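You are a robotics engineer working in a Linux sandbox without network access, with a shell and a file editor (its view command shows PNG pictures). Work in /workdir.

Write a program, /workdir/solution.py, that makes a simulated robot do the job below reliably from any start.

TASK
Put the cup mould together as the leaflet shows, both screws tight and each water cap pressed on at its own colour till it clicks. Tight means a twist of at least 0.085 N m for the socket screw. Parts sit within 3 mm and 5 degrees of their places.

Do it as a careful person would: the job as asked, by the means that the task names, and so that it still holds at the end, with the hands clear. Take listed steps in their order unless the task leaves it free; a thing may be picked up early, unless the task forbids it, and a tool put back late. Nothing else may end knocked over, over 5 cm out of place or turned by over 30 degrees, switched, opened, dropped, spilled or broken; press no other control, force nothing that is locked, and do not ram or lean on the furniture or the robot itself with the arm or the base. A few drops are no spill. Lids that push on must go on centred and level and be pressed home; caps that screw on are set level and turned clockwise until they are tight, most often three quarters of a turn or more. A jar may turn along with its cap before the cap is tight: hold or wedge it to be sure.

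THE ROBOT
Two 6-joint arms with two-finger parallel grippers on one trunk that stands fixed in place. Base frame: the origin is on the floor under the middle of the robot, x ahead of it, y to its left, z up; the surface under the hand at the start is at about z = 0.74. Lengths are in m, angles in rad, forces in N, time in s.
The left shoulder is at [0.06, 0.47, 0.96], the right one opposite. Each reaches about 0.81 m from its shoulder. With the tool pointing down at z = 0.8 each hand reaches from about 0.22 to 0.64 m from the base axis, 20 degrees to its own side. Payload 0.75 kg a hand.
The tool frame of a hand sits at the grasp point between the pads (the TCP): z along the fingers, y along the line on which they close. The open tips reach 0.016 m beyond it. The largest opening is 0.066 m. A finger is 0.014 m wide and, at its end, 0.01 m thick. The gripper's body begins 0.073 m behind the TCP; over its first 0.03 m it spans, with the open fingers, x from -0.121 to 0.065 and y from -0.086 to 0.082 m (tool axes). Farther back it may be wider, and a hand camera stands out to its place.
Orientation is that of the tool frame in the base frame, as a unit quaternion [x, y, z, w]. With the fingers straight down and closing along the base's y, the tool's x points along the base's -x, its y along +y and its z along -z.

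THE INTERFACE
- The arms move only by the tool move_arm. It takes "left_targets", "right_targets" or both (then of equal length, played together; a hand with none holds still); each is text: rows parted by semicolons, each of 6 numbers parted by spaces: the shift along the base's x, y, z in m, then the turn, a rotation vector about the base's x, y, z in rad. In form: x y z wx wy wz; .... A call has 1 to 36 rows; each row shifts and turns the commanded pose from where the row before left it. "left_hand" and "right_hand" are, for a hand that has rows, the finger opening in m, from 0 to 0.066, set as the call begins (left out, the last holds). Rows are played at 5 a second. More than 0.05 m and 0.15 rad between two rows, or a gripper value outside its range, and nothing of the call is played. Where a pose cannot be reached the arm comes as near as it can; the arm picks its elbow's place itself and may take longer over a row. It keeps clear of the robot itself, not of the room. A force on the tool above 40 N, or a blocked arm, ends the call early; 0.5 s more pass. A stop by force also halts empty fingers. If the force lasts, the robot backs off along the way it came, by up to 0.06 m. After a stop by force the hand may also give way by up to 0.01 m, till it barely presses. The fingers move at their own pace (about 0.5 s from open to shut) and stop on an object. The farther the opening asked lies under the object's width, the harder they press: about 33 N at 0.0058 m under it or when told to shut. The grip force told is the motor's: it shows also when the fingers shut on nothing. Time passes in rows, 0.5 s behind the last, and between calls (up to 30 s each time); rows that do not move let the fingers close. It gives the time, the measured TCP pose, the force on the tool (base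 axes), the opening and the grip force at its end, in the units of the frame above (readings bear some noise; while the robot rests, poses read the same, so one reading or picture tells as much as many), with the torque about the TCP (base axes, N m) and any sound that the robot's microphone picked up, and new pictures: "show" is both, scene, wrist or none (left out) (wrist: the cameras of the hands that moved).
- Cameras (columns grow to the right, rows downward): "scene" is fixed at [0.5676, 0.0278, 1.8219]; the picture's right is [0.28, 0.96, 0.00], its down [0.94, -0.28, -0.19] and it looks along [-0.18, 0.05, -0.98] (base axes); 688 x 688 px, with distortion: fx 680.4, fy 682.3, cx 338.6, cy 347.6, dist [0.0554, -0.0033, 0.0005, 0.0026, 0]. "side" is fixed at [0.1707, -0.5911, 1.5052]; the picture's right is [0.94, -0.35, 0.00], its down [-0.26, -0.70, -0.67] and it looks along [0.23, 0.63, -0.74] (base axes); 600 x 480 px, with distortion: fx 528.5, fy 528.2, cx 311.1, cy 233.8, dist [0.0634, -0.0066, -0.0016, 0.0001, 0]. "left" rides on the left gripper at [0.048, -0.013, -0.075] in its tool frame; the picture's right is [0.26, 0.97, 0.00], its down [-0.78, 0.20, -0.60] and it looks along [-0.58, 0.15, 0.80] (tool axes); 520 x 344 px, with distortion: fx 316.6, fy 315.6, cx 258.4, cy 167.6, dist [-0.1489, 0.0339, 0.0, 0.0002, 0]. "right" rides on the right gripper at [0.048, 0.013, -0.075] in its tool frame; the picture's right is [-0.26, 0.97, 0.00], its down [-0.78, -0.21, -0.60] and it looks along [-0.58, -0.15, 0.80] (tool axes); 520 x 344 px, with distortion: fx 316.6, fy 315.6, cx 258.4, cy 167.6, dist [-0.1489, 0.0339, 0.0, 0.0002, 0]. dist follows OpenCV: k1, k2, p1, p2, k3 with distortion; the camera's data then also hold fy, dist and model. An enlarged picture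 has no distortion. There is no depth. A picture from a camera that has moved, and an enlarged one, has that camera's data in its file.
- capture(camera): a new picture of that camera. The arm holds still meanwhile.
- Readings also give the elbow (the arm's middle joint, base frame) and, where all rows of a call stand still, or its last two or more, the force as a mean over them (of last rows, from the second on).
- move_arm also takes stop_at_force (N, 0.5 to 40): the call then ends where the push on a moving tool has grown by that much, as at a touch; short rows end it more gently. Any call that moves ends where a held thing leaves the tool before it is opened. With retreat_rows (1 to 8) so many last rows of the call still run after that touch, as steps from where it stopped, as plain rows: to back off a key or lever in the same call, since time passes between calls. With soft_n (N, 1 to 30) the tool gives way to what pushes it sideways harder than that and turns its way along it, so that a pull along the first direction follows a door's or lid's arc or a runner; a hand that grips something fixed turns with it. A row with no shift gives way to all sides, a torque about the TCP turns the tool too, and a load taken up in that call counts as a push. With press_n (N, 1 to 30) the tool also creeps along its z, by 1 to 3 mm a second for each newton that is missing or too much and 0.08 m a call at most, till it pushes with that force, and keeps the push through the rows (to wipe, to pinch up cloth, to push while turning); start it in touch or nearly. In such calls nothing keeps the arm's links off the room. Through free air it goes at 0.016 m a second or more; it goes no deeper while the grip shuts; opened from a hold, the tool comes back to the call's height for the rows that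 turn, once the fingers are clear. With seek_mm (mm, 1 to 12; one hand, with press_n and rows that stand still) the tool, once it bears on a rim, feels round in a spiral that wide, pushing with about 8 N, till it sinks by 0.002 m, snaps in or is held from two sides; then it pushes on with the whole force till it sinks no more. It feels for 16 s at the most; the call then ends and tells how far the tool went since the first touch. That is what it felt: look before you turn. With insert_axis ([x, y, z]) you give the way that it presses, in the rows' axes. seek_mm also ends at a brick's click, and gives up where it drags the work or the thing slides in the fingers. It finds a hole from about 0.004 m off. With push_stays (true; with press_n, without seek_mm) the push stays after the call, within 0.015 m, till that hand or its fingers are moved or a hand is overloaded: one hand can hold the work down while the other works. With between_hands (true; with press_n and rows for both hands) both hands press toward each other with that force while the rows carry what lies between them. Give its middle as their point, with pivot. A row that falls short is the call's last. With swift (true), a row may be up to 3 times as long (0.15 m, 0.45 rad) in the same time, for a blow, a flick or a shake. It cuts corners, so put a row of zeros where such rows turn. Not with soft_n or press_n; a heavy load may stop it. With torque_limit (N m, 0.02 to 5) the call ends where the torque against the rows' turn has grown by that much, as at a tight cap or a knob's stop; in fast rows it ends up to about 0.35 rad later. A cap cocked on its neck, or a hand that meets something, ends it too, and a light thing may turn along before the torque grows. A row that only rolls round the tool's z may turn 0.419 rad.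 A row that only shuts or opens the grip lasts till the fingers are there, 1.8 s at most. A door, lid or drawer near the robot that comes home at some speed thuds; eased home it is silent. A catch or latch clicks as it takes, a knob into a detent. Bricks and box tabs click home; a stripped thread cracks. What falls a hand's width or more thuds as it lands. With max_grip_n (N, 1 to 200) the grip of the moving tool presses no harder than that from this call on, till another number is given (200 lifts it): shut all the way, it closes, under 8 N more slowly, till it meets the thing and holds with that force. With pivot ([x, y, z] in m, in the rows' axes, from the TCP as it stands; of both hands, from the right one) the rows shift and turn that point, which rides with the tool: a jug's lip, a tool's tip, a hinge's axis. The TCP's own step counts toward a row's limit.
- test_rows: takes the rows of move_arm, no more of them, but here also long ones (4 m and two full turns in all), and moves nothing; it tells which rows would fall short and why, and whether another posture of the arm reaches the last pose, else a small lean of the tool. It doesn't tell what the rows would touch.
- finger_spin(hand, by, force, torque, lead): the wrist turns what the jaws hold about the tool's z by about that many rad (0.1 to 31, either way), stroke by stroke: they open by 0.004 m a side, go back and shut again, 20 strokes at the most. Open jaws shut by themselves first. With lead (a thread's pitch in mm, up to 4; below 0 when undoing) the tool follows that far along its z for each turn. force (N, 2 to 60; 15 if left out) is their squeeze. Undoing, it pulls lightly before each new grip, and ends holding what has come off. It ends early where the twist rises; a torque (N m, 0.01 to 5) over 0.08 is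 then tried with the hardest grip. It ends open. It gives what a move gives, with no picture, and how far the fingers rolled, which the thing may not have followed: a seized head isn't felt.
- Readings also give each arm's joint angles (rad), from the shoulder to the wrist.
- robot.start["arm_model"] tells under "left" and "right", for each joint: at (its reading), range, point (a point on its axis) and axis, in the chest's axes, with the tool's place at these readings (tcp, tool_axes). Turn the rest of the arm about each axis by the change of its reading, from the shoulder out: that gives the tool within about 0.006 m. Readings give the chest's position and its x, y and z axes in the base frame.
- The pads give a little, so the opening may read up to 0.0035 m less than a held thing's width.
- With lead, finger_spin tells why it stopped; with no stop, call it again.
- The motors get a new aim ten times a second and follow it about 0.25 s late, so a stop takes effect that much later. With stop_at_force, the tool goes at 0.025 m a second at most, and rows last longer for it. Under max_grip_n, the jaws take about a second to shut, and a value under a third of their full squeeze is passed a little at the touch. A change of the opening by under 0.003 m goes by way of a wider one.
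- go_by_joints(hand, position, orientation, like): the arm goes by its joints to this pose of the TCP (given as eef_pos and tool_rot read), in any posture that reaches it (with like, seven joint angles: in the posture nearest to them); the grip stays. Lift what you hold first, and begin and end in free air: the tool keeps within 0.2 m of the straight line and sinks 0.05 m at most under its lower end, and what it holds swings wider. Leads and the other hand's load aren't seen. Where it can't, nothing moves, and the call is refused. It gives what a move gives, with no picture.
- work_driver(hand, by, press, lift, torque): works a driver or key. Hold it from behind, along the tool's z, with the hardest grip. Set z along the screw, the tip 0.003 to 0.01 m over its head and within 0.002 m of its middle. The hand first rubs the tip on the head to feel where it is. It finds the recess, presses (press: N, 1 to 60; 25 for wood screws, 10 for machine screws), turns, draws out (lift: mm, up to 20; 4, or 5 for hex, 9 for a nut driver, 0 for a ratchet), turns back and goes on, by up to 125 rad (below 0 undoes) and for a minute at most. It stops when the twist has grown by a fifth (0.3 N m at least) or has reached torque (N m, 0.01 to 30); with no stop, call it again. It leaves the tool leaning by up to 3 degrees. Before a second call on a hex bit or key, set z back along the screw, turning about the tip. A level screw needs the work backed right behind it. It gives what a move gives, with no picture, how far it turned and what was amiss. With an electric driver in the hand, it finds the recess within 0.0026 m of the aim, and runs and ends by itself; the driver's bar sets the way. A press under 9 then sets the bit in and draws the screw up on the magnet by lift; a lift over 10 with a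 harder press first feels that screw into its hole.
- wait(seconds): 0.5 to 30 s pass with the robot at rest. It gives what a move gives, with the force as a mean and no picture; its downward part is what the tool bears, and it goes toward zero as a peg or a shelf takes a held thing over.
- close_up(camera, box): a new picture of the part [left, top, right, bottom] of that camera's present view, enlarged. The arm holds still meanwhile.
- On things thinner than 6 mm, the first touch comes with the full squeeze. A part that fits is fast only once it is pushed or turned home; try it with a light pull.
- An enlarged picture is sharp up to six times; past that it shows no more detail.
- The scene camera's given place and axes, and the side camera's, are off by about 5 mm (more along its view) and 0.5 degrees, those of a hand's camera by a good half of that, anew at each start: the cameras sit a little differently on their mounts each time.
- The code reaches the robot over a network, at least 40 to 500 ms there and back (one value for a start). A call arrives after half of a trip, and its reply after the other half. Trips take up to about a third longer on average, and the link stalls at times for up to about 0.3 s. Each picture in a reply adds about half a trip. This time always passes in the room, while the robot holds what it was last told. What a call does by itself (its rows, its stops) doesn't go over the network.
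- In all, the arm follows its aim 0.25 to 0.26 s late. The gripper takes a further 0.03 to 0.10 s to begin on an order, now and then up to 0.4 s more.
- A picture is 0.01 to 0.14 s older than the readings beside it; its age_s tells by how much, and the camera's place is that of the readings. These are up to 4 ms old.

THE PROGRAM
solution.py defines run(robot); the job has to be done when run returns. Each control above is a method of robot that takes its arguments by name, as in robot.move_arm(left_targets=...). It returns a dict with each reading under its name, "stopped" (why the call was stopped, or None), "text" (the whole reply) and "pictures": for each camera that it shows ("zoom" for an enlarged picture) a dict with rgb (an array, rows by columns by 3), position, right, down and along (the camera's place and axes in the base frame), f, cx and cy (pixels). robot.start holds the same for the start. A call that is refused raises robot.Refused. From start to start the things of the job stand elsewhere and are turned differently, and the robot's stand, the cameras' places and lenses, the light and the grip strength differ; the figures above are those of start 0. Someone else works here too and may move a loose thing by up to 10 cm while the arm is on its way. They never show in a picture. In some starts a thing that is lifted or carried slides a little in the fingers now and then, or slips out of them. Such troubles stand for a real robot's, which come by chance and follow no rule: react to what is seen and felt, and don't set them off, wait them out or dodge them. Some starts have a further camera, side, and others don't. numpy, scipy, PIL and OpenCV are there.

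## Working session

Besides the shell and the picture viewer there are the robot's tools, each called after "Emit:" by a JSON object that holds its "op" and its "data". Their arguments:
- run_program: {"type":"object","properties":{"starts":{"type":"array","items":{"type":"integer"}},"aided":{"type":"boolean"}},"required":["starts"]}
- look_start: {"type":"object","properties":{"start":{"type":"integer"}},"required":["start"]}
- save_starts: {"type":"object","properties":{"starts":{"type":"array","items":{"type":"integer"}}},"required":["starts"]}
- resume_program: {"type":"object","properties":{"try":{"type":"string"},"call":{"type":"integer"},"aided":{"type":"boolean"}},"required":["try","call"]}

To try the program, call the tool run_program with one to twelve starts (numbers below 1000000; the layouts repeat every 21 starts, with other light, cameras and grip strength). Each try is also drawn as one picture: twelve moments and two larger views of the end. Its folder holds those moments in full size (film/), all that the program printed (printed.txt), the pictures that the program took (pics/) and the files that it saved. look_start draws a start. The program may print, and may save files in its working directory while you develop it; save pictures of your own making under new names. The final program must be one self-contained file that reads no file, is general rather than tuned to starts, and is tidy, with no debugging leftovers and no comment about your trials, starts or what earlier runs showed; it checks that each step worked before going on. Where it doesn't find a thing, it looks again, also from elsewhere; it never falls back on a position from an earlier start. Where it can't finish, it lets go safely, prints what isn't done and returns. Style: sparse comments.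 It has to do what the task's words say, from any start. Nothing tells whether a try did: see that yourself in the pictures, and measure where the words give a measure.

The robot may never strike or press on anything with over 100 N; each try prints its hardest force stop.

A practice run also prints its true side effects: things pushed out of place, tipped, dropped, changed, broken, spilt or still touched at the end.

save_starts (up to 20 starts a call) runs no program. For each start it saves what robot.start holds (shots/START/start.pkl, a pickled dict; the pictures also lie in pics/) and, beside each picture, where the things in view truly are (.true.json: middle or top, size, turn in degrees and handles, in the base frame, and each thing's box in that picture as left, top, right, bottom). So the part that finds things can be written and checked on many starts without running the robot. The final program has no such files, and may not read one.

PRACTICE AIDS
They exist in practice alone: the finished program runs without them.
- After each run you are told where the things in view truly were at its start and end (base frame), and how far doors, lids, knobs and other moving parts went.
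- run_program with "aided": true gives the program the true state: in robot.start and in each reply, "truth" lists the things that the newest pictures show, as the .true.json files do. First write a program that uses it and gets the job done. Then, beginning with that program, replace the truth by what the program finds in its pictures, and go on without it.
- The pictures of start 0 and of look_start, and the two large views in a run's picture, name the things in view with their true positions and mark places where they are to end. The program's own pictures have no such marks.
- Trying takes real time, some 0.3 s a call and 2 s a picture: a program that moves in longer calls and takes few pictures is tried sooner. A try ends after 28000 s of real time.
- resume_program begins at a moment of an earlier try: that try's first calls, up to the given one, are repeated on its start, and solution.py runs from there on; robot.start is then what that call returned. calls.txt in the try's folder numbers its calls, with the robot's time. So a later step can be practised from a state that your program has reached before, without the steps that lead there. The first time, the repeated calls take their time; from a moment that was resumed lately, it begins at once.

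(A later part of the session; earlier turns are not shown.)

Emit:
{"op": "run_program", "data": {"starts": [100,121,142,63,70,78,81,71,66,67], "aided": true}}

```text
start 100: the program ran to its end; ended at 541 s after 163 calls; force stops 0; side effects: none; picture: runs/030_start100/film.png
truly, at the start (base frame, m): blue stripper plate middle [0.427, 0.342, 0.745], turned 101.0 degrees; thick cavity plate middle [0.484, 0.198, 0.754], turned -1.0 degrees; black runner plate middle [0.616, 0.42, 0.747], turned 107.0 degrees; guide pillar middle [0.597, 0.13, 0.779], turned -90.0 degrees; copper core middle [0.506, -0.229, 0.767], turned 92.0 degrees; brass stripper ring middle [0.471, -0.142, 0.745], turned 92.0 degrees; steel cavity insert middle [0.285, 0.019, 0.76], turned -77.0 degrees; guide pillar middle [0.597, 0.085, 0.779], turned -90.0 degrees; copper core middle [0.349, -0.026, 0.767], turned 49.0 degrees; brass stripper ring middle [0.53, -0.324, 0.745], turned -145.0 degrees; steel cavity insert middle [0.316, -0.225, 0.76], turned 90.0 degrees; sprue bush middle [0.41, 0.065, 0.765], turned 43.0 degrees; wide locating ring middle [0.327, -0.156, 0.746], turned 6.0 degrees; socket screw middle [0.618, 0.022, 0.752], turned 158.0 degrees; socket screw middle [0.553, 0.037, 0.752], turned 151.0 degrees; blue water cap middle [0.363, 0.172, 0.753], turned 168.0 degrees
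truly, at the end (base frame, m): blue stripper plate middle [0.427, 0.342, 0.745], turned 101.0 degrees; thick cavity plate middle [0.484, 0.198, 0.754], turned -1.0 degrees; black runner plate middle [0.616, 0.42, 0.747], turned 107.0 degrees; guide pillar middle [0.597, 0.13, 0.779], turned -90.0 degrees; copper core middle [0.506, -0.229, 0.767], turned 92.0 degrees; brass stripper ring middle [0.471, -0.142, 0.745], turned 92.0 degrees; steel cavity insert middle [0.285, 0.019, 0.76], turned -77.0 degrees; guide pillar middle [0.597, 0.084, 0.779], turned -95.0 degrees; copper core middle [0.349, -0.026, 0.767], turned 49.0 degrees; brass stripper ring middle [0.53, -0.324, 0.745], turned -145.0 degrees; steel cavity insert middle [0.316, -0.225, 0.76], turned 90.0 degrees; sprue bush middle [0.41, 0.065, 0.765], turned 43.0 degrees; wide locating ring middle [0.327, -0.156, 0.746], turned 6.0 degrees; socket screw middle [0.618, 0.032, 0.744], turned 178.0 degrees; socket screw middle [0.546, 0.305, 0.752], turned 151.0 degrees; blue water cap middle [0.363, 0.172, 0.753], turned 168.0 degrees
[133 p64 453s 663r 155c] NOTE move screw False lean 22 cost 1 0 sink 0.0 w 10 skew 0 open 24
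[160 p70 528s 709r 161c] NOTE early done [(array([0.541, 0.301, 0.74 ]), np.False_)]
[163 p70 541s 713r 161c] NOTE end

start 121: the program ran to its end; ended at 301 s after 104 calls; force stops 0; side effects: none; picture: runs/030_start121/film.png
truly, at the start (base frame, m): blue stripper plate middle [0.427, 0.342, 0.745], turned 101.0 degrees; thick cavity plate middle [0.484, 0.198, 0.754], turned -1.0 degrees; black runner plate middle [0.616, 0.42, 0.747], turned 107.0 degrees; guide pillar middle [0.597, 0.13, 0.779], turned -90.0 degrees; copper core middle [0.506, -0.229, 0.767], turned 92.0 degrees; brass stripper ring middle [0.471, -0.142, 0.745], turned 92.0 degrees; steel cavity insert middle [0.285, 0.019, 0.76], turned -77.0 degrees; guide pillar middle [0.597, 0.085, 0.779], turned -90.0 degrees; copper core middle [0.349, -0.026, 0.767], turned 49.0 degrees; brass stripper ring middle [0.53, -0.324, 0.745], turned -145.0 degrees; steel cavity insert middle [0.316, -0.225, 0.76], turned 90.0 degrees; sprue bush middle [0.41, 0.065, 0.765], turned 43.0 degrees; wide locating ring middle [0.327, -0.156, 0.746], turned 6.0 degrees; socket screw middle [0.618, 0.022, 0.752], turned 158.0 degrees; socket screw middle [0.553, 0.037, 0.752], turned 151.0 degrees; blue water cap middle [0.363, 0.172, 0.753], turned 168.0 degrees
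truly, at the end (base frame, m): blue stripper plate middle [0.427, 0.342, 0.745], turned 101.0 degrees; thick cavity plate middle [0.484, 0.198, 0.754], turned -1.0 degrees; black runner plate middle [0.616, 0.42, 0.747], turned 107.0 degrees; guide pillar middle [0.597, 0.13, 0.779], turned -90.0 degrees; copper core middle [0.506, -0.229, 0.767], turned 92.0 degrees; brass stripper ring middle [0.471, -0.142, 0.745], turned 92.0 degrees; steel cavity insert middle [0.285, 0.019, 0.76], turned -77.0 degrees; guide pillar middle [0.597, 0.085, 0.779], turned -90.0 degrees; copper core middle [0.349, -0.026, 0.767], turned 49.0 degrees; brass stripper ring middle [0.53, -0.324, 0.745], turned -145.0 degrees; steel cavity insert middle [0.316, -0.225, 0.76], turned 90.0 degrees; sprue bush middle [0.41, 0.065, 0.765], turned 43.0 degrees; wide locating ring middle [0.327, -0.156, 0.746], turned 6.0 degrees; socket screw middle [0.616, 0.035, 0.744], turned 146.0 degrees; socket screw middle [0.541, 0.308, 0.752], turned 143.0 degrees; blue water cap middle [0.363, 0.172, 0.753], turned 168.0 degrees
[77 p38 228s 418r 79c] NOTE move screw False lean 22 cost 1 0 sink 0.0 w 10 skew 0 open 24
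[102 p44 291s 461r 85c] NOTE early done [(array([0.539, 0.301, 0.74 ]), np.False_), (array([0.613, 0.015, 0.743]), np.True_)]
[104 p44 301s 465r 85c] NOTE end

start 142: the program ran to its end; ended at 301 s after 96 calls; force stops 0; side effects: none; picture: runs/030_start142/film.png
truly, at the start (base frame, m): blue stripper plate middle [0.427, 0.343, 0.745], turned 101.0 degrees; thick cavity plate middle [0.484, 0.198, 0.754], turned -1.0 degrees; black runner plate middle [0.616, 0.42, 0.747], turned 107.0 degrees; guide pillar middle [0.597, 0.13, 0.779], turned -90.0 degrees; copper core middle [0.506, -0.229, 0.767], turned 92.0 degrees; brass stripper ring middle [0.471, -0.142, 0.745], turned 92.0 degrees; steel cavity insert middle [0.285, 0.019, 0.76], turned -77.0 degrees; guide pillar middle [0.597, 0.085, 0.779], turned -90.0 degrees; copper core middle [0.349, -0.026, 0.767], turned 49.0 degrees; brass stripper ring middle [0.53, -0.324, 0.745], turned -145.0 degrees; steel cavity insert middle [0.316, -0.225, 0.76], turned 90.0 degrees; sprue bush middle [0.41, 0.065, 0.765], turned 43.0 degrees; wide locating ring middle [0.327, -0.156, 0.746], turned 6.0 degrees; socket screw middle [0.618, 0.022, 0.752], turned 158.0 degrees; socket screw middle [0.553, 0.038, 0.752], turned 151.0 degrees; blue water cap middle [0.363, 0.172, 0.753], turned 168.0 degrees
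truly, at the end (base frame, m): blue stripper plate middle [0.427, 0.343, 0.745], turned 101.0 degrees; thick cavity plate middle [0.484, 0.198, 0.754], turned -1.0 degrees; black runner plate middle [0.616, 0.42, 0.747], turned 107.0 degrees; guide pillar middle [0.597, 0.13, 0.779], turned -90.0 degrees; copper core middle [0.506, -0.229, 0.767], turned 92.0 degrees; brass stripper ring middle [0.471, -0.142, 0.745], turned 92.0 degrees; steel cavity insert middle [0.285, 0.019, 0.76], turned -77.0 degrees; guide pillar middle [0.597, 0.085, 0.779], turned -94.0 degrees; copper core middle [0.349, -0.026, 0.767], turned 49.0 degrees; brass stripper ring middle [0.53, -0.324, 0.745], turned -145.0 degrees; steel cavity insert middle [0.316, -0.225, 0.76], turned 90.0 degrees; sprue bush middle [0.41, 0.065, 0.765], turned 43.0 degrees; wide locating ring middle [0.327, -0.156, 0.746], turned 6.0 degrees; socket screw middle [0.639, 0.022, 0.744], turned 127.0 degrees; socket screw middle [0.548, 0.302, 0.752], turned 151.0 degrees; blue water cap middle [0.363, 0.172, 0.753], turned 168.0 degrees
[93 p36 282s 423r 71c] NOTE examined screw True 0.47 [0.6482 0.0192 0.7443] [0.79 0.6  0.11]
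[93 p36 282s 435r 76c] NOTE early done [(array([0.558, 0.299, 0.74 ]), np.False_), (array([0.639, 0.012, 0.743]), np.True_)]
[96 p36 301s 442r 76c] NOTE end

start 63: the program ran to its end; ended at 370 s after 136 calls; force stops 1, the hardest at 55 N; side effects: none; picture: runs/030_start63/film.png
truly, at the start (base frame, m): blue stripper plate middle [0.368, 0.351, 0.745], turned -122.0 degrees; thick cavity plate middle [0.489, 0.409, 0.754], turned 83.0 degrees; black runner plate middle [0.637, 0.32, 0.747], turned -10.0 degrees; guide pillar middle [0.597, 0.13, 0.779], turned -90.0 degrees; copper core middle [0.644, -0.021, 0.767], turned -69.0 degrees; brass stripper ring middle [0.417, -0.334, 0.745], turned -136.0 degrees; steel cavity insert middle [0.394, -0.19, 0.76], turned -135.0 degrees; guide pillar middle [0.597, 0.085, 0.779], turned -90.0 degrees; copper core middle [0.505, -0.291, 0.767], turned -154.0 degrees; brass stripper ring middle [0.35, -0.086, 0.745], turned -11.0 degrees; steel cavity insert middle [0.285, 0.012, 0.76], turned -11.0 degrees; sprue bush middle [0.436, 0.209, 0.753], turned 20.0 degrees; wide locating ring middle [0.363, 0.005, 0.746], turned 148.0 degrees; socket screw middle [0.578, 0.049, 0.752], turned -61.0 degrees; socket screw middle [0.55, 0.013, 0.752], turned -140.0 degrees; blue water cap middle [0.295, 0.174, 0.753], turned 72.0 degrees
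truly, at the end (base frame, m): blue stripper plate middle [0.368, 0.351, 0.745], turned -122.0 degrees; thick cavity plate middle [0.489, 0.409, 0.754], turned 83.0 degrees; black runner plate middle [0.637, 0.32, 0.747], turned -10.0 degrees; guide pillar middle [0.597, 0.13, 0.779], turned -90.0 degrees; copper core middle [0.644, -0.021, 0.767], turned -69.0 degrees; brass stripper ring middle [0.417, -0.334, 0.745], turned -136.0 degrees; steel cavity insert middle [0.394, -0.19, 0.76], turned -135.0 degrees; guide pillar middle [0.597, 0.085, 0.779], turned -90.0 degrees; copper core middle [0.505, -0.291, 0.767], turned -154.0 degrees; brass stripper ring middle [0.35, -0.086, 0.745], turned -11.0 degrees; steel cavity insert middle [0.285, 0.012, 0.76], turned -11.0 degrees; sprue bush middle [0.436, 0.209, 0.753], turned 20.0 degrees; wide locating ring middle [0.363, 0.005, 0.746], turned 148.0 degrees; socket screw middle [0.575, 0.056, 0.744], turned -12.0 degrees; socket screw middle [0.546, 0.233, 0.752], turned -146.0 degrees; blue water cap middle [0.295, 0.174, 0.753], turned 72.0 degrees
[133 p45 354s 448r 80c] NOTE examined screw True 0.5 [0.5753 0.059  0.7443] [-0.26  0.96  0.11]
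[133 p45 354s 451r 83c] NOTE early done [(array([0.544, 0.237, 0.74 ]), np.False_), (array([0.578, 0.047, 0.743]), np.True_)]
[136 p45 370s 456r 83c] NOTE end

start 70: the program ran to its end; ended at 457 s after 160 calls; force stops 0; side effects: none; picture: runs/030_start70/film.png
truly, at the start (base frame, m): blue stripper plate middle [0.312, 0.375, 0.745], turned -60.0 degrees; thick cavity plate middle [0.445, 0.293, 0.754], turned -89.0 degrees; black runner plate middle [0.578, 0.314, 0.747], turned -123.0 degrees; guide pillar middle [0.547, 0.08, 0.779], turned -90.0 degrees; copper core middle [0.361, -0.2, 0.767], turned 19.0 degrees; brass stripper ring middle [0.438, -0.19, 0.745], turned 107.0 degrees; steel cavity insert middle [0.487, -0.017, 0.76], turned -28.0 degrees; guide pillar middle [0.547, 0.035, 0.779], turned -90.0 degrees; copper core middle [0.547, -0.164, 0.767], turned -42.0 degrees; brass stripper ring middle [0.353, -0.313, 0.745], turned -166.0 degrees; steel cavity insert middle [0.596, -0.31, 0.76], turned 24.0 degrees; sprue bush middle [0.419, -0.32, 0.753], turned 161.0 degrees; wide locating ring middle [0.253, -0.083, 0.746], turned -116.0 degrees; socket screw middle [0.564, -0.105, 0.76], turned -104.0 degrees; socket screw middle [0.497, -0.207, 0.752], turned 125.0 degrees; blue water cap middle [0.342, 0.13, 0.753], turned 154.0 degrees
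truly, at the end (base frame, m): blue stripper plate middle [0.312, 0.375, 0.745], turned -60.0 degrees; thick cavity plate middle [0.445, 0.293, 0.754], turned -89.0 degrees; black runner plate middle [0.578, 0.314, 0.747], turned -123.0 degrees; guide pillar middle [0.547, 0.08, 0.779], turned -90.0 degrees; copper core middle [0.361, -0.2, 0.767], turned 19.0 degrees; brass stripper ring middle [0.438, -0.19, 0.745], turned 107.0 degrees; steel cavity insert middle [0.487, -0.017, 0.76], turned -28.0 degrees; guide pillar middle [0.547, 0.035, 0.779], turned -90.0 degrees; copper core middle [0.547, -0.164, 0.767], turned -42.0 degrees; brass stripper ring middle [0.353, -0.313, 0.745], turned -166.0 degrees; steel cavity insert middle [0.596, -0.31, 0.76], turned 24.0 degrees; sprue bush middle [0.419, -0.32, 0.753], turned 161.0 degrees; wide locating ring middle [0.253, -0.083, 0.746], turned -116.0 degrees; socket screw middle [0.26, 0.032, 0.752], turned 17.0 degrees; socket screw middle [0.339, 0.212, 0.744], turned -3.0 degrees; blue water cap middle [0.342, 0.13, 0.753], turned 154.0 degrees
[126 p56 367s 619r 146c] NOTE move screw True lean -84 cost 3 11 sink 0.0 w 6 skew 0 open 12
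[158 p62 445s 663r 151c] NOTE early done [(array([0.281, 0.017, 0.74 ]), np.False_), (array([0.352, 0.188, 0.743]), np.True_)]
[160 p62 457s 667r 151c] NOTE end

start 78: the program ran to its end; ended at 694 s after 265 calls; force stops 1, the hardest at 40 N; side effects: none; picture: runs/030_start78/film.png
truly, at the start (base frame, m): blue stripper plate middle [0.32, 0.274, 0.745], turned 70.0 degrees; thick cavity plate middle [0.441, 0.26, 0.754], turned -84.0 degrees; black runner plate middle [0.671, 0.319, 0.747], turned -110.0 degrees; guide pillar middle [0.597, 0.08, 0.779], turned -90.0 degrees; copper core middle [0.439, -0.281, 0.767], turned -91.0 degrees; brass stripper ring middle [0.391, -0.196, 0.745], turned -110.0 degrees; steel cavity insert middle [0.301, -0.283, 0.76], turned -81.0 degrees; guide pillar middle [0.597, 0.035, 0.779], turned -90.0 degrees; copper core middle [0.48, -0.338, 0.767], turned -138.0 degrees; brass stripper ring middle [0.294, -0.143, 0.745], turned 23.0 degrees; steel cavity insert middle [0.521, -0.209, 0.76], turned 58.0 degrees; sprue bush middle [0.63, -0.15, 0.753], turned 38.0 degrees; wide locating ring middle [0.341, -0.061, 0.746], turned -177.0 degrees; socket screw middle [0.576, -0.096, 0.752], turned 151.0 degrees; socket screw middle [0.537, -0.104, 0.752], turned 115.0 degrees; blue water cap middle [0.411, 0.126, 0.753], turned -98.0 degrees
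truly, at the end (base frame, m): blue stripper plate middle [0.32, 0.274, 0.745], turned 70.0 degrees; thick cavity plate middle [0.441, 0.26, 0.754], turned -84.0 degrees; black runner plate middle [0.671, 0.319, 0.747], turned -110.0 degrees; guide pillar middle [0.597, 0.08, 0.779], turned -90.0 degrees; copper core middle [0.439, -0.281, 0.767], turned -91.0 degrees; brass stripper ring middle [0.391, -0.196, 0.745], turned -110.0 degrees; steel cavity insert middle [0.301, -0.283, 0.76], turned -81.0 degrees; guide pillar middle [0.597, 0.035, 0.779], turned -90.0 degrees; copper core middle [0.48, -0.338, 0.767], turned -138.0 degrees; brass stripper ring middle [0.294, -0.143, 0.745], turned 23.0 degrees; steel cavity insert middle [0.521, -0.209, 0.76], turned 58.0 degrees; sprue bush middle [0.63, -0.15, 0.753], turned 38.0 degrees; wide locating ring middle [0.341, -0.061, 0.746], turned -177.0 degrees; socket screw middle [0.555, -0.097, 0.752], turned -174.0 degrees; socket screw middle [0.279, 0.024, 0.752], turned 134.0 degrees; blue water cap middle [0.411, 0.126, 0.753], turned -98.0 degrees
[240 p80 630s 730r 154c] NOTE move screw False lean 15 cost 2 1 sink 0.0 w 10 skew 0 open 24
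[262 p86 681s 760r 159c] NOTE early done [(array([ 0.554, -0.103,  0.74 ]), np.False_), (array([0.278, 0.017, 0.74 ]), np.False_)]
[265 p86 694s 765r 159c] NOTE end

start 81: the program ran to its end; ended at 665 s after 229 calls; force stops 0; side effects: none; picture: runs/030_start81/film.png
truly, at the start (base frame, m): blue stripper plate middle [0.378, 0.432, 0.745], turned -69.0 degrees; thick cavity plate middle [0.508, 0.463, 0.754], turned -95.0 degrees; black runner plate middle [0.68, 0.46, 0.747], turned 9.0 degrees; guide pillar middle [0.647, 0.23, 0.779], turned -90.0 degrees; copper core middle [0.432, 0.086, 0.767], turned 95.0 degrees; brass stripper ring middle [0.594, -0.04, 0.745], turned 88.0 degrees; steel cavity insert middle [0.499, -0.156, 0.76], turned -153.0 degrees; guide pillar middle [0.647, 0.185, 0.779], turned -90.0 degrees; copper core middle [0.381, -0.1, 0.767], turned 128.0 degrees; brass stripper ring middle [0.412, 0.011, 0.745], turned -33.0 degrees; steel cavity insert middle [0.449, -0.066, 0.76], turned -162.0 degrees; sprue bush middle [0.71, 0.317, 0.753], turned -117.0 degrees; wide locating ring middle [0.388, 0.261, 0.746], turned -100.0 degrees; socket screw middle [0.601, 0.187, 0.752], turned -41.0 degrees; socket screw middle [0.619, 0.092, 0.752], turned -45.0 degrees; blue water cap middle [0.484, 0.336, 0.753], turned 99.0 degrees
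truly, at the end (base frame, m): blue stripper plate middle [0.378, 0.432, 0.745], turned -69.0 degrees; thick cavity plate middle [0.508, 0.463, 0.754], turned -95.0 degrees; black runner plate middle [0.68, 0.46, 0.747], turned 9.0 degrees; guide pillar middle [0.647, 0.23, 0.779], turned -90.0 degrees; copper core middle [0.432, 0.086, 0.767], turned 95.0 degrees; brass stripper ring middle [0.594, -0.04, 0.745], turned 88.0 degrees; steel cavity insert middle [0.499, -0.156, 0.76], turned -153.0 degrees; guide pillar middle [0.647, 0.185, 0.779], turned -90.0 degrees; copper core middle [0.381, -0.1, 0.767], turned 128.0 degrees; brass stripper ring middle [0.412, 0.011, 0.745], turned -33.0 degrees; steel cavity insert middle [0.449, -0.066, 0.76], turned -162.0 degrees; sprue bush middle [0.71, 0.317, 0.753], turned -117.0 degrees; wide locating ring middle [0.388, 0.261, 0.746], turned -100.0 degrees; socket screw middle [0.601, 0.187, 0.752], turned -41.0 degrees; socket screw middle [0.604, 0.348, 0.752], turned -55.0 degrees; blue water cap middle [0.484, 0.336, 0.753], turned 99.0 degrees
[201 p73 585s 640r 115c] NOTE move screw True lean 54 cost 6 17 sink 0.0 w 10 skew 0 open 16
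[227 p79 652s 682r 120c] NOTE early done [(array([0.6  , 0.201, 0.74 ]), np.False_), (array([0.601, 0.361, 0.74 ]), np.False_)]
[229 p79 664s 686r 120c] NOTE end

start 71: the program ran to its end; ended at 672 s after 254 calls; force stops 0; side effects: none; picture: runs/030_start71/film.png
truly, at the start (base frame, m): blue stripper plate middle [0.384, 0.284, 0.745], turned -115.0 degrees; thick cavity plate middle [0.51, 0.32, 0.754], turned -90.0 degrees; black runner plate middle [0.593, 0.254, 0.747], turned -95.0 degrees; guide pillar middle [0.647, 0.13, 0.779], turned -90.0 degrees; copper core middle [0.509, -0.136, 0.767], turned 97.0 degrees; brass stripper ring middle [0.591, 0.047, 0.745], turned 128.0 degrees; steel cavity insert middle [0.418, -0.083, 0.76], turned -14.0 degrees; guide pillar middle [0.647, 0.085, 0.779], turned -90.0 degrees; copper core middle [0.407, -0.219, 0.767], turned -159.0 degrees; brass stripper ring middle [0.339, 0.084, 0.745], turned -157.0 degrees; steel cavity insert middle [0.495, -0.32, 0.76], turned 143.0 degrees; sprue bush middle [0.666, 0.241, 0.753], turned -93.0 degrees; wide locating ring middle [0.405, -0.315, 0.746], turned 41.0 degrees; socket screw middle [0.6, -0.063, 0.752], turned 96.0 degrees; socket screw middle [0.581, -0.003, 0.752], turned 94.0 degrees; blue water cap middle [0.404, 0.139, 0.753], turned 119.0 degrees
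truly, at the end (base frame, m): blue stripper plate middle [0.384, 0.284, 0.745], turned -115.0 degrees; thick cavity plate middle [0.51, 0.32, 0.754], turned -90.0 degrees; black runner plate middle [0.593, 0.254, 0.747], turned -95.0 degrees; guide pillar middle [0.647, 0.13, 0.779], turned -90.0 degrees; copper core middle [0.509, -0.136, 0.767], turned 97.0 degrees; brass stripper ring middle [0.396, -0.028, 0.745], turned 105.0 degrees; steel cavity insert middle [0.418, -0.083, 0.76], turned -14.0 degrees; guide pillar middle [0.647, 0.085, 0.779], turned -90.0 degrees; copper core middle [0.407, -0.219, 0.767], turned -159.0 degrees; brass stripper ring middle [0.339, 0.084, 0.745], turned -157.0 degrees; steel cavity insert middle [0.495, -0.32, 0.76], turned 143.0 degrees; sprue bush middle [0.666, 0.241, 0.753], turned -93.0 degrees; wide locating ring middle [0.405, -0.315, 0.746], turned 41.0 degrees; socket screw middle [0.395, 0.059, 0.752], turned 104.0 degrees; socket screw middle [0.362, -0.086, 0.752], turned 34.0 degrees; blue water cap middle [0.404, 0.139, 0.753], turned 119.0 degrees
[224 p67 592s 616r 98c] NOTE move screw False lean 29 cost 2 0 sink 0.0 w 10 skew 0 open 24
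[251 p73 658s 658r 103c] NOTE early done [(array([ 0.347, -0.084,  0.74 ]), np.False_), (array([0.38 , 0.062, 0.74 ]), np.False_)]
[254 p73 672s 662r 103c] NOTE end

start 66: the program ran to its end; ended at 574 s after 231 calls; force stops 0; side effects: none; picture: runs/030_start66/film.png
truly, at the start (base frame, m): blue stripper plate middle [0.336, 0.367, 0.745], turned -65.0 degrees; thick cavity plate middle [0.575, 0.197, 0.754], turned 167.0 degrees; black runner plate middle [0.523, 0.352, 0.747], turned 48.0 degrees; guide pillar middle [0.597, 0.08, 0.779], turned -90.0 degrees; copper core middle [0.306, -0.347, 0.767], turned -80.0 degrees; brass stripper ring middle [0.505, -0.186, 0.745], turned -132.0 degrees; steel cavity insert middle [0.361, -0.214, 0.76], turned 115.0 degrees; guide pillar middle [0.597, 0.035, 0.779], turned -90.0 degrees; copper core middle [0.324, -0.276, 0.767], turned -4.0 degrees; brass stripper ring middle [0.642, -0.221, 0.745], turned 104.0 degrees; steel cavity insert middle [0.408, -0.356, 0.76], turned -63.0 degrees; sprue bush middle [0.417, -0.226, 0.753], turned 24.0 degrees; wide locating ring middle [0.35, -0.039, 0.746], turned -118.0 degrees; socket screw middle [0.553, -0.001, 0.752], turned -144.0 degrees; socket screw middle [0.549, -0.11, 0.752], turned -122.0 degrees; blue water cap middle [0.311, 0.147, 0.753], turned -133.0 degrees
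truly, at the end (base frame, m): blue stripper plate middle [0.336, 0.367, 0.745], turned -65.0 degrees; thick cavity plate middle [0.575, 0.197, 0.754], turned 167.0 degrees; black runner plate middle [0.523, 0.352, 0.747], turned 48.0 degrees; guide pillar middle [0.597, 0.08, 0.779], turned -90.0 degrees; copper core middle [0.306, -0.347, 0.767], turned -80.0 degrees; brass stripper ring middle [0.505, -0.186, 0.745], turned -132.0 degrees; steel cavity insert middle [0.361, -0.214, 0.76], turned 115.0 degrees; guide pillar middle [0.597, 0.035, 0.779], turned -90.0 degrees; copper core middle [0.324, -0.276, 0.767], turned -4.0 degrees; brass stripper ring middle [0.642, -0.221, 0.745], turned 104.0 degrees; steel cavity insert middle [0.408, -0.356, 0.76], turned -63.0 degrees; sprue bush middle [0.417, -0.226, 0.753], turned 24.0 degrees; wide locating ring middle [0.35, -0.039, 0.746], turned -118.0 degrees; socket screw middle [0.507, -0.328, 0.744], turned -129.0 degrees; socket screw middle [0.539, -0.121, 0.744], turned 122.0 degrees; blue water cap middle [0.311, 0.147, 0.753], turned -133.0 degrees
[194 p78 468s 664r 148c] NOTE move screw True lean -63 cost 5 7 sink 0.0 w 10 skew 12 open 20
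[228 p84 562s 714r 153c] NOTE early done [(array([ 0.543, -0.108,  0.74 ]), np.False_), (array([ 0.506, -0.335,  0.743]), np.True_)]
[231 p84 574s 719r 154c] NOTE end

start 67: the program ran to its end; ended at 614 s after 225 calls; force stops 0; side effects: none; picture: runs/030_start67/film.png
truly, at the start (base frame, m): blue stripper plate middle [0.361, 0.324, 0.745], turned 66.0 degrees; thick cavity plate middle [0.47, 0.31, 0.754], turned -90.0 degrees; black runner plate middle [0.611, 0.34, 0.747], turned 108.0 degrees; guide pillar middle [0.597, 0.08, 0.779], turned -90.0 degrees; copper core middle [0.644, 0.059, 0.767], turned -124.0 degrees; brass stripper ring middle [0.518, -0.327, 0.745], turned 101.0 degrees; steel cavity insert middle [0.419, -0.313, 0.76], turned 179.0 degrees; guide pillar middle [0.597, 0.035, 0.779], turned -90.0 degrees; copper core middle [0.303, -0.362, 0.767], turned 113.0 degrees; brass stripper ring middle [0.528, -0.207, 0.745], turned 132.0 degrees; steel cavity insert middle [0.38, 0.048, 0.76], turned 51.0 degrees; sprue bush middle [0.408, -0.072, 0.765], turned -23.0 degrees; wide locating ring middle [0.35, -0.148, 0.746], turned 166.0 degrees; socket screw middle [0.544, -0.056, 0.752], turned 20.0 degrees; socket screw middle [0.556, -0.143, 0.752], turned 40.0 degrees; blue water cap middle [0.309, 0.154, 0.753], turned 85.0 degrees
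truly, at the end (base frame, m): blue stripper plate middle [0.361, 0.324, 0.745], turned 66.0 degrees; thick cavity plate middle [0.47, 0.31, 0.754], turned -90.0 degrees; black runner plate middle [0.611, 0.34, 0.747], turned 108.0 degrees; guide pillar middle [0.597, 0.08, 0.779], turned -90.0 degrees; copper core middle [0.644, 0.059, 0.767], turned -124.0 degrees; brass stripper ring middle [0.518, -0.327, 0.745], turned 101.0 degrees; steel cavity insert middle [0.419, -0.313, 0.76], turned 179.0 degrees; guide pillar middle [0.597, 0.035, 0.779], turned -90.0 degrees; copper core middle [0.303, -0.362, 0.767], turned 113.0 degrees; brass stripper ring middle [0.528, -0.207, 0.745], turned 132.0 degrees; steel cavity insert middle [0.38, 0.048, 0.76], turned 51.0 degrees; sprue bush middle [0.408, -0.072, 0.765], turned -23.0 degrees; wide locating ring middle [0.35, -0.148, 0.746], turned 166.0 degrees; socket screw middle [0.372, 0.172, 0.744], turned 83.0 degrees; socket screw middle [0.556, -0.143, 0.752], turned 40.0 degrees; blue water cap middle [0.309, 0.154, 0.753], turned 85.0 degrees
[198 p80 517s 703r 154c] NOTE move screw True lean 84 cost 2 1 sink 0.0 w 10 skew 0 open 24
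[223 p86 601s 745r 161c] NOTE early done [(array([ 0.558, -0.157,  0.74 ]), np.False_), (array([0.361, 0.157, 0.743]), np.True_)]
[225 p86 614s 750r 161c] NOTE end
```

```bash
cd /workdir; for s in 100 121 142 63; do echo "=== $s"; grep "NOTE\|TROUBLE\|sunk\|gripped\|truth\|TRUE" runs/030_start$s/log.txt | cut -c1-220; done
```

```text
=== 100
[36 p20 124s 289r 54c] NOTE move screw False lean 42 cost 21 3 sink 0.011 w 10 skew 0 open 19
[54 p22 189s 315r 55c]    sunk [-1.5  0.8 -8.3  0.4  3.7 -3.3] [-7.7, 6.7, 6.3] [ 0.1 16.4  4.   3.1  3.9 -1.8]
[55 p22 190s 316r 55c]    sunk [-1.1  1.  -8.3  1.3  3.3 -1.2] [-7.2, 6.9, 4.9] [ 0.1 14.3  8.   1.1  0.9  0.2]
[56 p22 192s 317r 55c]    sunk [-0.7  0.7 -7.4  0.7  1.1 -1.5] [-6.8, 5.2, 5.8] [ 0.1 16.3 10.   0.   0.9  0.2]
[57 p22 194s 317r 55c]    gripped 0.0001 19.3 [ -0.1   4.7 -13.7  15.1   5.5   0.5]
[57 p22 194s 317r 55c] TROUBLE the fingers missed the screw
[57 p22 194s 317r 55c]       TRUE {'name': 'socket screw', 'centre': [0.618, 0.032, 0.744], 'size': [0.01, 0.01, 0.024], 'yaw': 178.0, 'tilt': 82, 'foot_top_z': [0.736, 0.752]}
[57 p22 194s 317r 55c]       TRUE {'name': 'socket screw', 'centre': [0.553, 0.037, 0.752], 'size': [0.01, 0.01, 0.024], 'yaw': 151.0, 'tilt': 0, 'foot_top_z': [0.74, 0.764]}
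[81 p38 258s 457r 89c] NOTE examined screw False 0.3 [0.6133 0.0273 0.7443] [0.14 0.98 0.11]
[81 p38 258s 457r 89c]       TRUE {'name': 'socket screw', 'centre': [0.618, 0.032, 0.744], 'size': [0.01, 0.01, 0.024], 'yaw': 178.0, 'tilt': 82, 'foot_top_z': [0.736, 0.752]}
[81 p38 258s 457r 89c]       TRUE {'name': 'socket screw', 'centre': [0.553, 0.037, 0.752], 'size': [0.01, 0.01, 0.024], 'yaw': 151.0, 'tilt': 0, 'foot_top_z': [0.74, 0.764]}
[90 p44 294s 493r 101c] NOTE examined screw False 0.31 [0.6123 0.0275 0.7443] [0.14 0.98 0.11]
[90 p44 294s 493r 101c]       TRUE {'name': 'socket screw', 'centre': [0.618, 0.032, 0.744], 'size': [0.01, 0.01, 0.024], 'yaw': 178.0, 'tilt': 82, 'foot_top_z': [0.736, 0.752]}
[90 p44 294s 493r 101c]       TRUE {'name': 'socket screw', 'centre': [0.553, 0.037, 0.752], 'size': [0.01, 0.01, 0.024], 'yaw': 151.0, 'tilt': 0, 'foot_top_z': [0.74, 0.764]}
[133 p64 453s 663r 155c] NOTE move screw False lean 22 cost 1 0 sink 0.0 w 10 skew 0 open 24
[146 p66 496s 681r 156c]    gripped 0.0088 25.5 [-0.4 -1.7  1.  -7.9 -5.6 -1.1]
[160 p70 528s 702r 158c]       TRUE {'name': 'socket screw', 'centre': [0.618, 0.032, 0.744], 'size': [0.01, 0.01, 0.024], 'yaw': 178.0, 'tilt': 82, 'foot_top_z': [0.736, 0.752]}
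[160 p70 528s 702r 158c]       TRUE {'name': 'socket screw', 'centre': [0.546, 0.305, 0.752], 'size': [0.01, 0.01, 0.024], 'yaw': 151.0, 'tilt': 0, 'foot_top_z': [0.74, 0.764]}
[160 p70 528s 709r 161c] NOTE early done [(array([0.541, 0.301, 0.74 ]), np.False_)]
[163 p70 541s 713r 161c] NOTE end
=== 121
[36 p20 113s 279r 53c] NOTE move screw False lean 42 cost 21 3 sink 0.011 w 10 skew 0 open 19
[50 p22 167s 305r 54c]    sunk [-1.4 -0.  -8.  -3.7  3.2 -7.1] [-6.5, 6.6, 4.3] [ 1.6 10.2  7.6  8.  -1.5 -3.8]
[51 p22 168s 306r 54c]    sunk [ 0.3  0.7 -9.  -8.6 -1.3 -2.8] [2.6, -2.0, 3.0] [-0.4 13.3  7.7  1.1  6.6  6.2]
[52 p22 170s 307r 54c]    sunk [  0.5   0.6  -9.5 -17.1  -4.3   3.2] [1.7, -1.7, 3.3] [-0.4 16.9 -1.3 -7.9 18.6 24.2]
[53 p22 171s 307r 54c]    gripped 0.0 24.5 [  0.2   3.5 -11.1  -0.3   0.7  -2.3]
[53 p22 171s 307r 54c] TROUBLE the fingers missed the screw
[53 p22 171s 307r 54c]       TRUE {'name': 'socket screw', 'centre': [0.616, 0.035, 0.744], 'size': [0.01, 0.01, 0.024], 'yaw': 146.0, 'tilt': 82, 'foot_top_z': [0.736, 0.752]}
[53 p22 171s 307r 54c]       TRUE {'name': 'socket screw', 'centre': [0.553, 0.037, 0.752], 'size': [0.01, 0.01, 0.024], 'yaw': 151.0, 'tilt': 0, 'foot_top_z': [0.74, 0.764]}
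[77 p38 228s 410r 77c] NOTE examined screw False 0.48 [0.6143 0.0263 0.7443] [0.14 0.98 0.11]
[77 p38 228s 410r 77c]       TRUE {'name': 'socket screw', 'centre': [0.616, 0.035, 0.744], 'size': [0.01, 0.01, 0.024], 'yaw': 146.0, 'tilt': 82, 'foot_top_z': [0.736, 0.752]}
[77 p38 228s 410r 77c]       TRUE {'name': 'socket screw', 'centre': [0.553, 0.037, 0.752], 'size': [0.01, 0.01, 0.024], 'yaw': 151.0, 'tilt': 0, 'foot_top_z': [0.74, 0.764]}
[77 p38 228s 418r 79c] NOTE move screw False lean 22 cost 1 0 sink 0.0 w 10 skew 0 open 24
[88 p40 263s 436r 81c]    gripped 0.0085 33.1 [ 0.6 -1.   1.2 -9.8 -4.6 -1.9]
[102 p44 291s 457r 82c]       TRUE {'name': 'socket screw', 'centre': [0.616, 0.035, 0.744], 'size': [0.01, 0.01, 0.024], 'yaw': 146.0, 'tilt': 82, 'foot_top_z': [0.736, 0.752]}
[102 p44 291s 457r 82c]       TRUE {'name': 'socket screw', 'centre': [0.541, 0.308, 0.752], 'size': [0.01, 0.01, 0.024], 'yaw': 143.0, 'tilt': 0, 'foot_top_z': [0.74, 0.764]}
[102 p44 291s 461r 85c] NOTE early done [(array([0.539, 0.301, 0.74 ]), np.False_), (array([0.613, 0.015, 0.743]), np.True_)]
[104 p44 301s 465r 85c] NOTE end
=== 142
[37 p21 124s 275r 48c] NOTE move screw False lean 22 cost 1 0 sink 0.0 w 10 skew 0 open 24
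[47 p23 167s 295r 49c]    gripped 0.009 26.4 [  0.9   0.5  -0.  -10.1  -4.6  -7.9]
[60 p27 196s 320r 51c]       TRUE {'name': 'socket screw', 'centre': [0.618, 0.022, 0.752], 'size': [0.01, 0.01, 0.024], 'yaw': 158.0, 'tilt': 0, 'foot_top_z': [0.74, 0.764]}
[60 p27 196s 320r 51c]       TRUE {'name': 'socket screw', 'centre': [0.548, 0.302, 0.752], 'size': [0.01, 0.01, 0.024], 'yaw': 151.0, 'tilt': 0, 'foot_top_z': [0.74, 0.764]}
[60 p27 196s 353r 60c] NOTE move screw False lean 42 cost 21 3 sink 0.011 w 10 skew 0 open 19
[77 p29 241s 373r 61c]    sunk [-0.5  1.4 -9.   3.6 -4.1  8.6] [-6.4, 6.8, 3.6] [-2.3 13.4 -1.8 -1.4  1.6  3.4]
[78 p29 242s 373r 61c]    sunk [  0.2   2.4 -10.7   5.3  -3.1   8.2] [-2.5, 2.6, 4.9] [-4.3 11.8  1.2  0.6  1.6 -0.6]
[79 p29 244s 374r 61c]    gripped 0.0001 21.1 [ -0.3   3.9 -14.1  13.7   3.2  11.8]
[79 p29 244s 374r 61c] TROUBLE the fingers missed the screw
[79 p29 244s 374r 61c]       TRUE {'name': 'socket screw', 'centre': [0.639, 0.022, 0.744], 'size': [0.01, 0.01, 0.024], 'yaw': 127.0, 'tilt': 82, 'foot_top_z': [0.737, 0.751]}
[79 p29 244s 374r 61c]       TRUE {'name': 'socket screw', 'centre': [0.548, 0.302, 0.752], 'size': [0.01, 0.01, 0.024], 'yaw': 151.0, 'tilt': 0, 'foot_top_z': [0.74, 0.764]}
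[93 p36 282s 423r 71c] NOTE examined screw True 0.47 [0.6482 0.0192 0.7443] [0.79 0.6  0.11]
[93 p36 282s 423r 71c]       TRUE {'name': 'socket screw', 'centre': [0.639, 0.022, 0.744], 'size': [0.01, 0.01, 0.024], 'yaw': 127.0, 'tilt': 82, 'foot_top_z': [0.736, 0.752]}
[93 p36 282s 423r 71c]       TRUE {'name': 'socket screw', 'centre': [0.548, 0.302, 0.752], 'size': [0.01, 0.01, 0.024], 'yaw': 151.0, 'tilt': 0, 'foot_top_z': [0.74, 0.764]}
[93 p36 282s 435r 76c] NOTE early done [(array([0.558, 0.299, 0.74 ]), np.False_), (array([0.639, 0.012, 0.743]), np.True_)]
[96 p36 301s 442r 76c] NOTE end
=== 63
[35 p20 118s 248r 45c] NOTE move screw False lean 29 cost 2 0 sink 0.0 w 10 skew 0 open 24
[49 p22 168s 272r 47c]    gripped 0.0083 33.1 [ 0.5 -0.9  0.4 -7.2 -2.   2.2]
[73 p27 216s 313r 50c]       TRUE {'name': 'socket screw', 'centre': [0.578, 0.049, 0.752], 'size': [0.01, 0.01, 0.024], 'yaw': -61.0, 'tilt': 0, 'foot_top_z': [0.74, 0.764]}
[73 p27 216s 313r 50c]       TRUE {'name': 'socket screw', 'centre': [0.546, 0.233, 0.752], 'size': [0.01, 0.01, 0.024], 'yaw': -146.0, 'tilt': 0, 'foot_top_z': [0.74, 0.764]}
[73 p27 216s 336r 57c] NOTE move screw False lean 36 cost 6 5 sink 0.0 w 10 skew 0 open 24
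[94 p29 264s 356r 58c] NOTE not settled [ -1.   -1.5   1.6 -22.   -3.7 -32.8]
[110 p29 291s 366r 58c] TROUBLE the left arm was stopped: stopped in row 1 (left hand): the force on the tool passed its limit at 55 N (the readings are from after the stop); the commanded pose is now the measured one
[110 p29 291s 366r 58c]       TRUE {'name': 'socket screw', 'centre': [0.578, 0.053, 0.751], 'size': [0.01, 0.01, 0.024], 'yaw': -42.0, 'tilt': 35, 'foot_top_z': [0.737, 0.765]}
[110 p29 291s 366r 58c]       TRUE {'name': 'socket screw', 'centre': [0.546, 0.233, 0.752], 'size': [0.01, 0.01, 0.024], 'yaw': -146.0, 'tilt': 0, 'foot_top_z': [0.74, 0.764]}
[133 p45 354s 448r 80c] NOTE examined screw True 0.5 [0.5753 0.059  0.7443] [-0.26  0.96  0.11]
[133 p45 354s 448r 80c]       TRUE {'name': 'socket screw', 'centre': [0.575, 0.056, 0.744], 'size': [0.01, 0.01, 0.024], 'yaw': -12.0, 'tilt': 82, 'foot_top_z': [0.736, 0.752]}
[133 p45 354s 448r 80c]       TRUE {'name': 'socket screw', 'centre': [0.546, 0.233, 0.752], 'size': [0.01, 0.01, 0.024], 'yaw': -146.0, 'tilt': 0, 'foot_top_z': [0.74, 0.764]}
[133 p45 354s 451r 83c] NOTE early done [(array([0.544, 0.237, 0.74 ]), np.False_), (array([0.578, 0.047, 0.743]), np.True_)]
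[136 p45 370s 456r 83c] NOTE end
```

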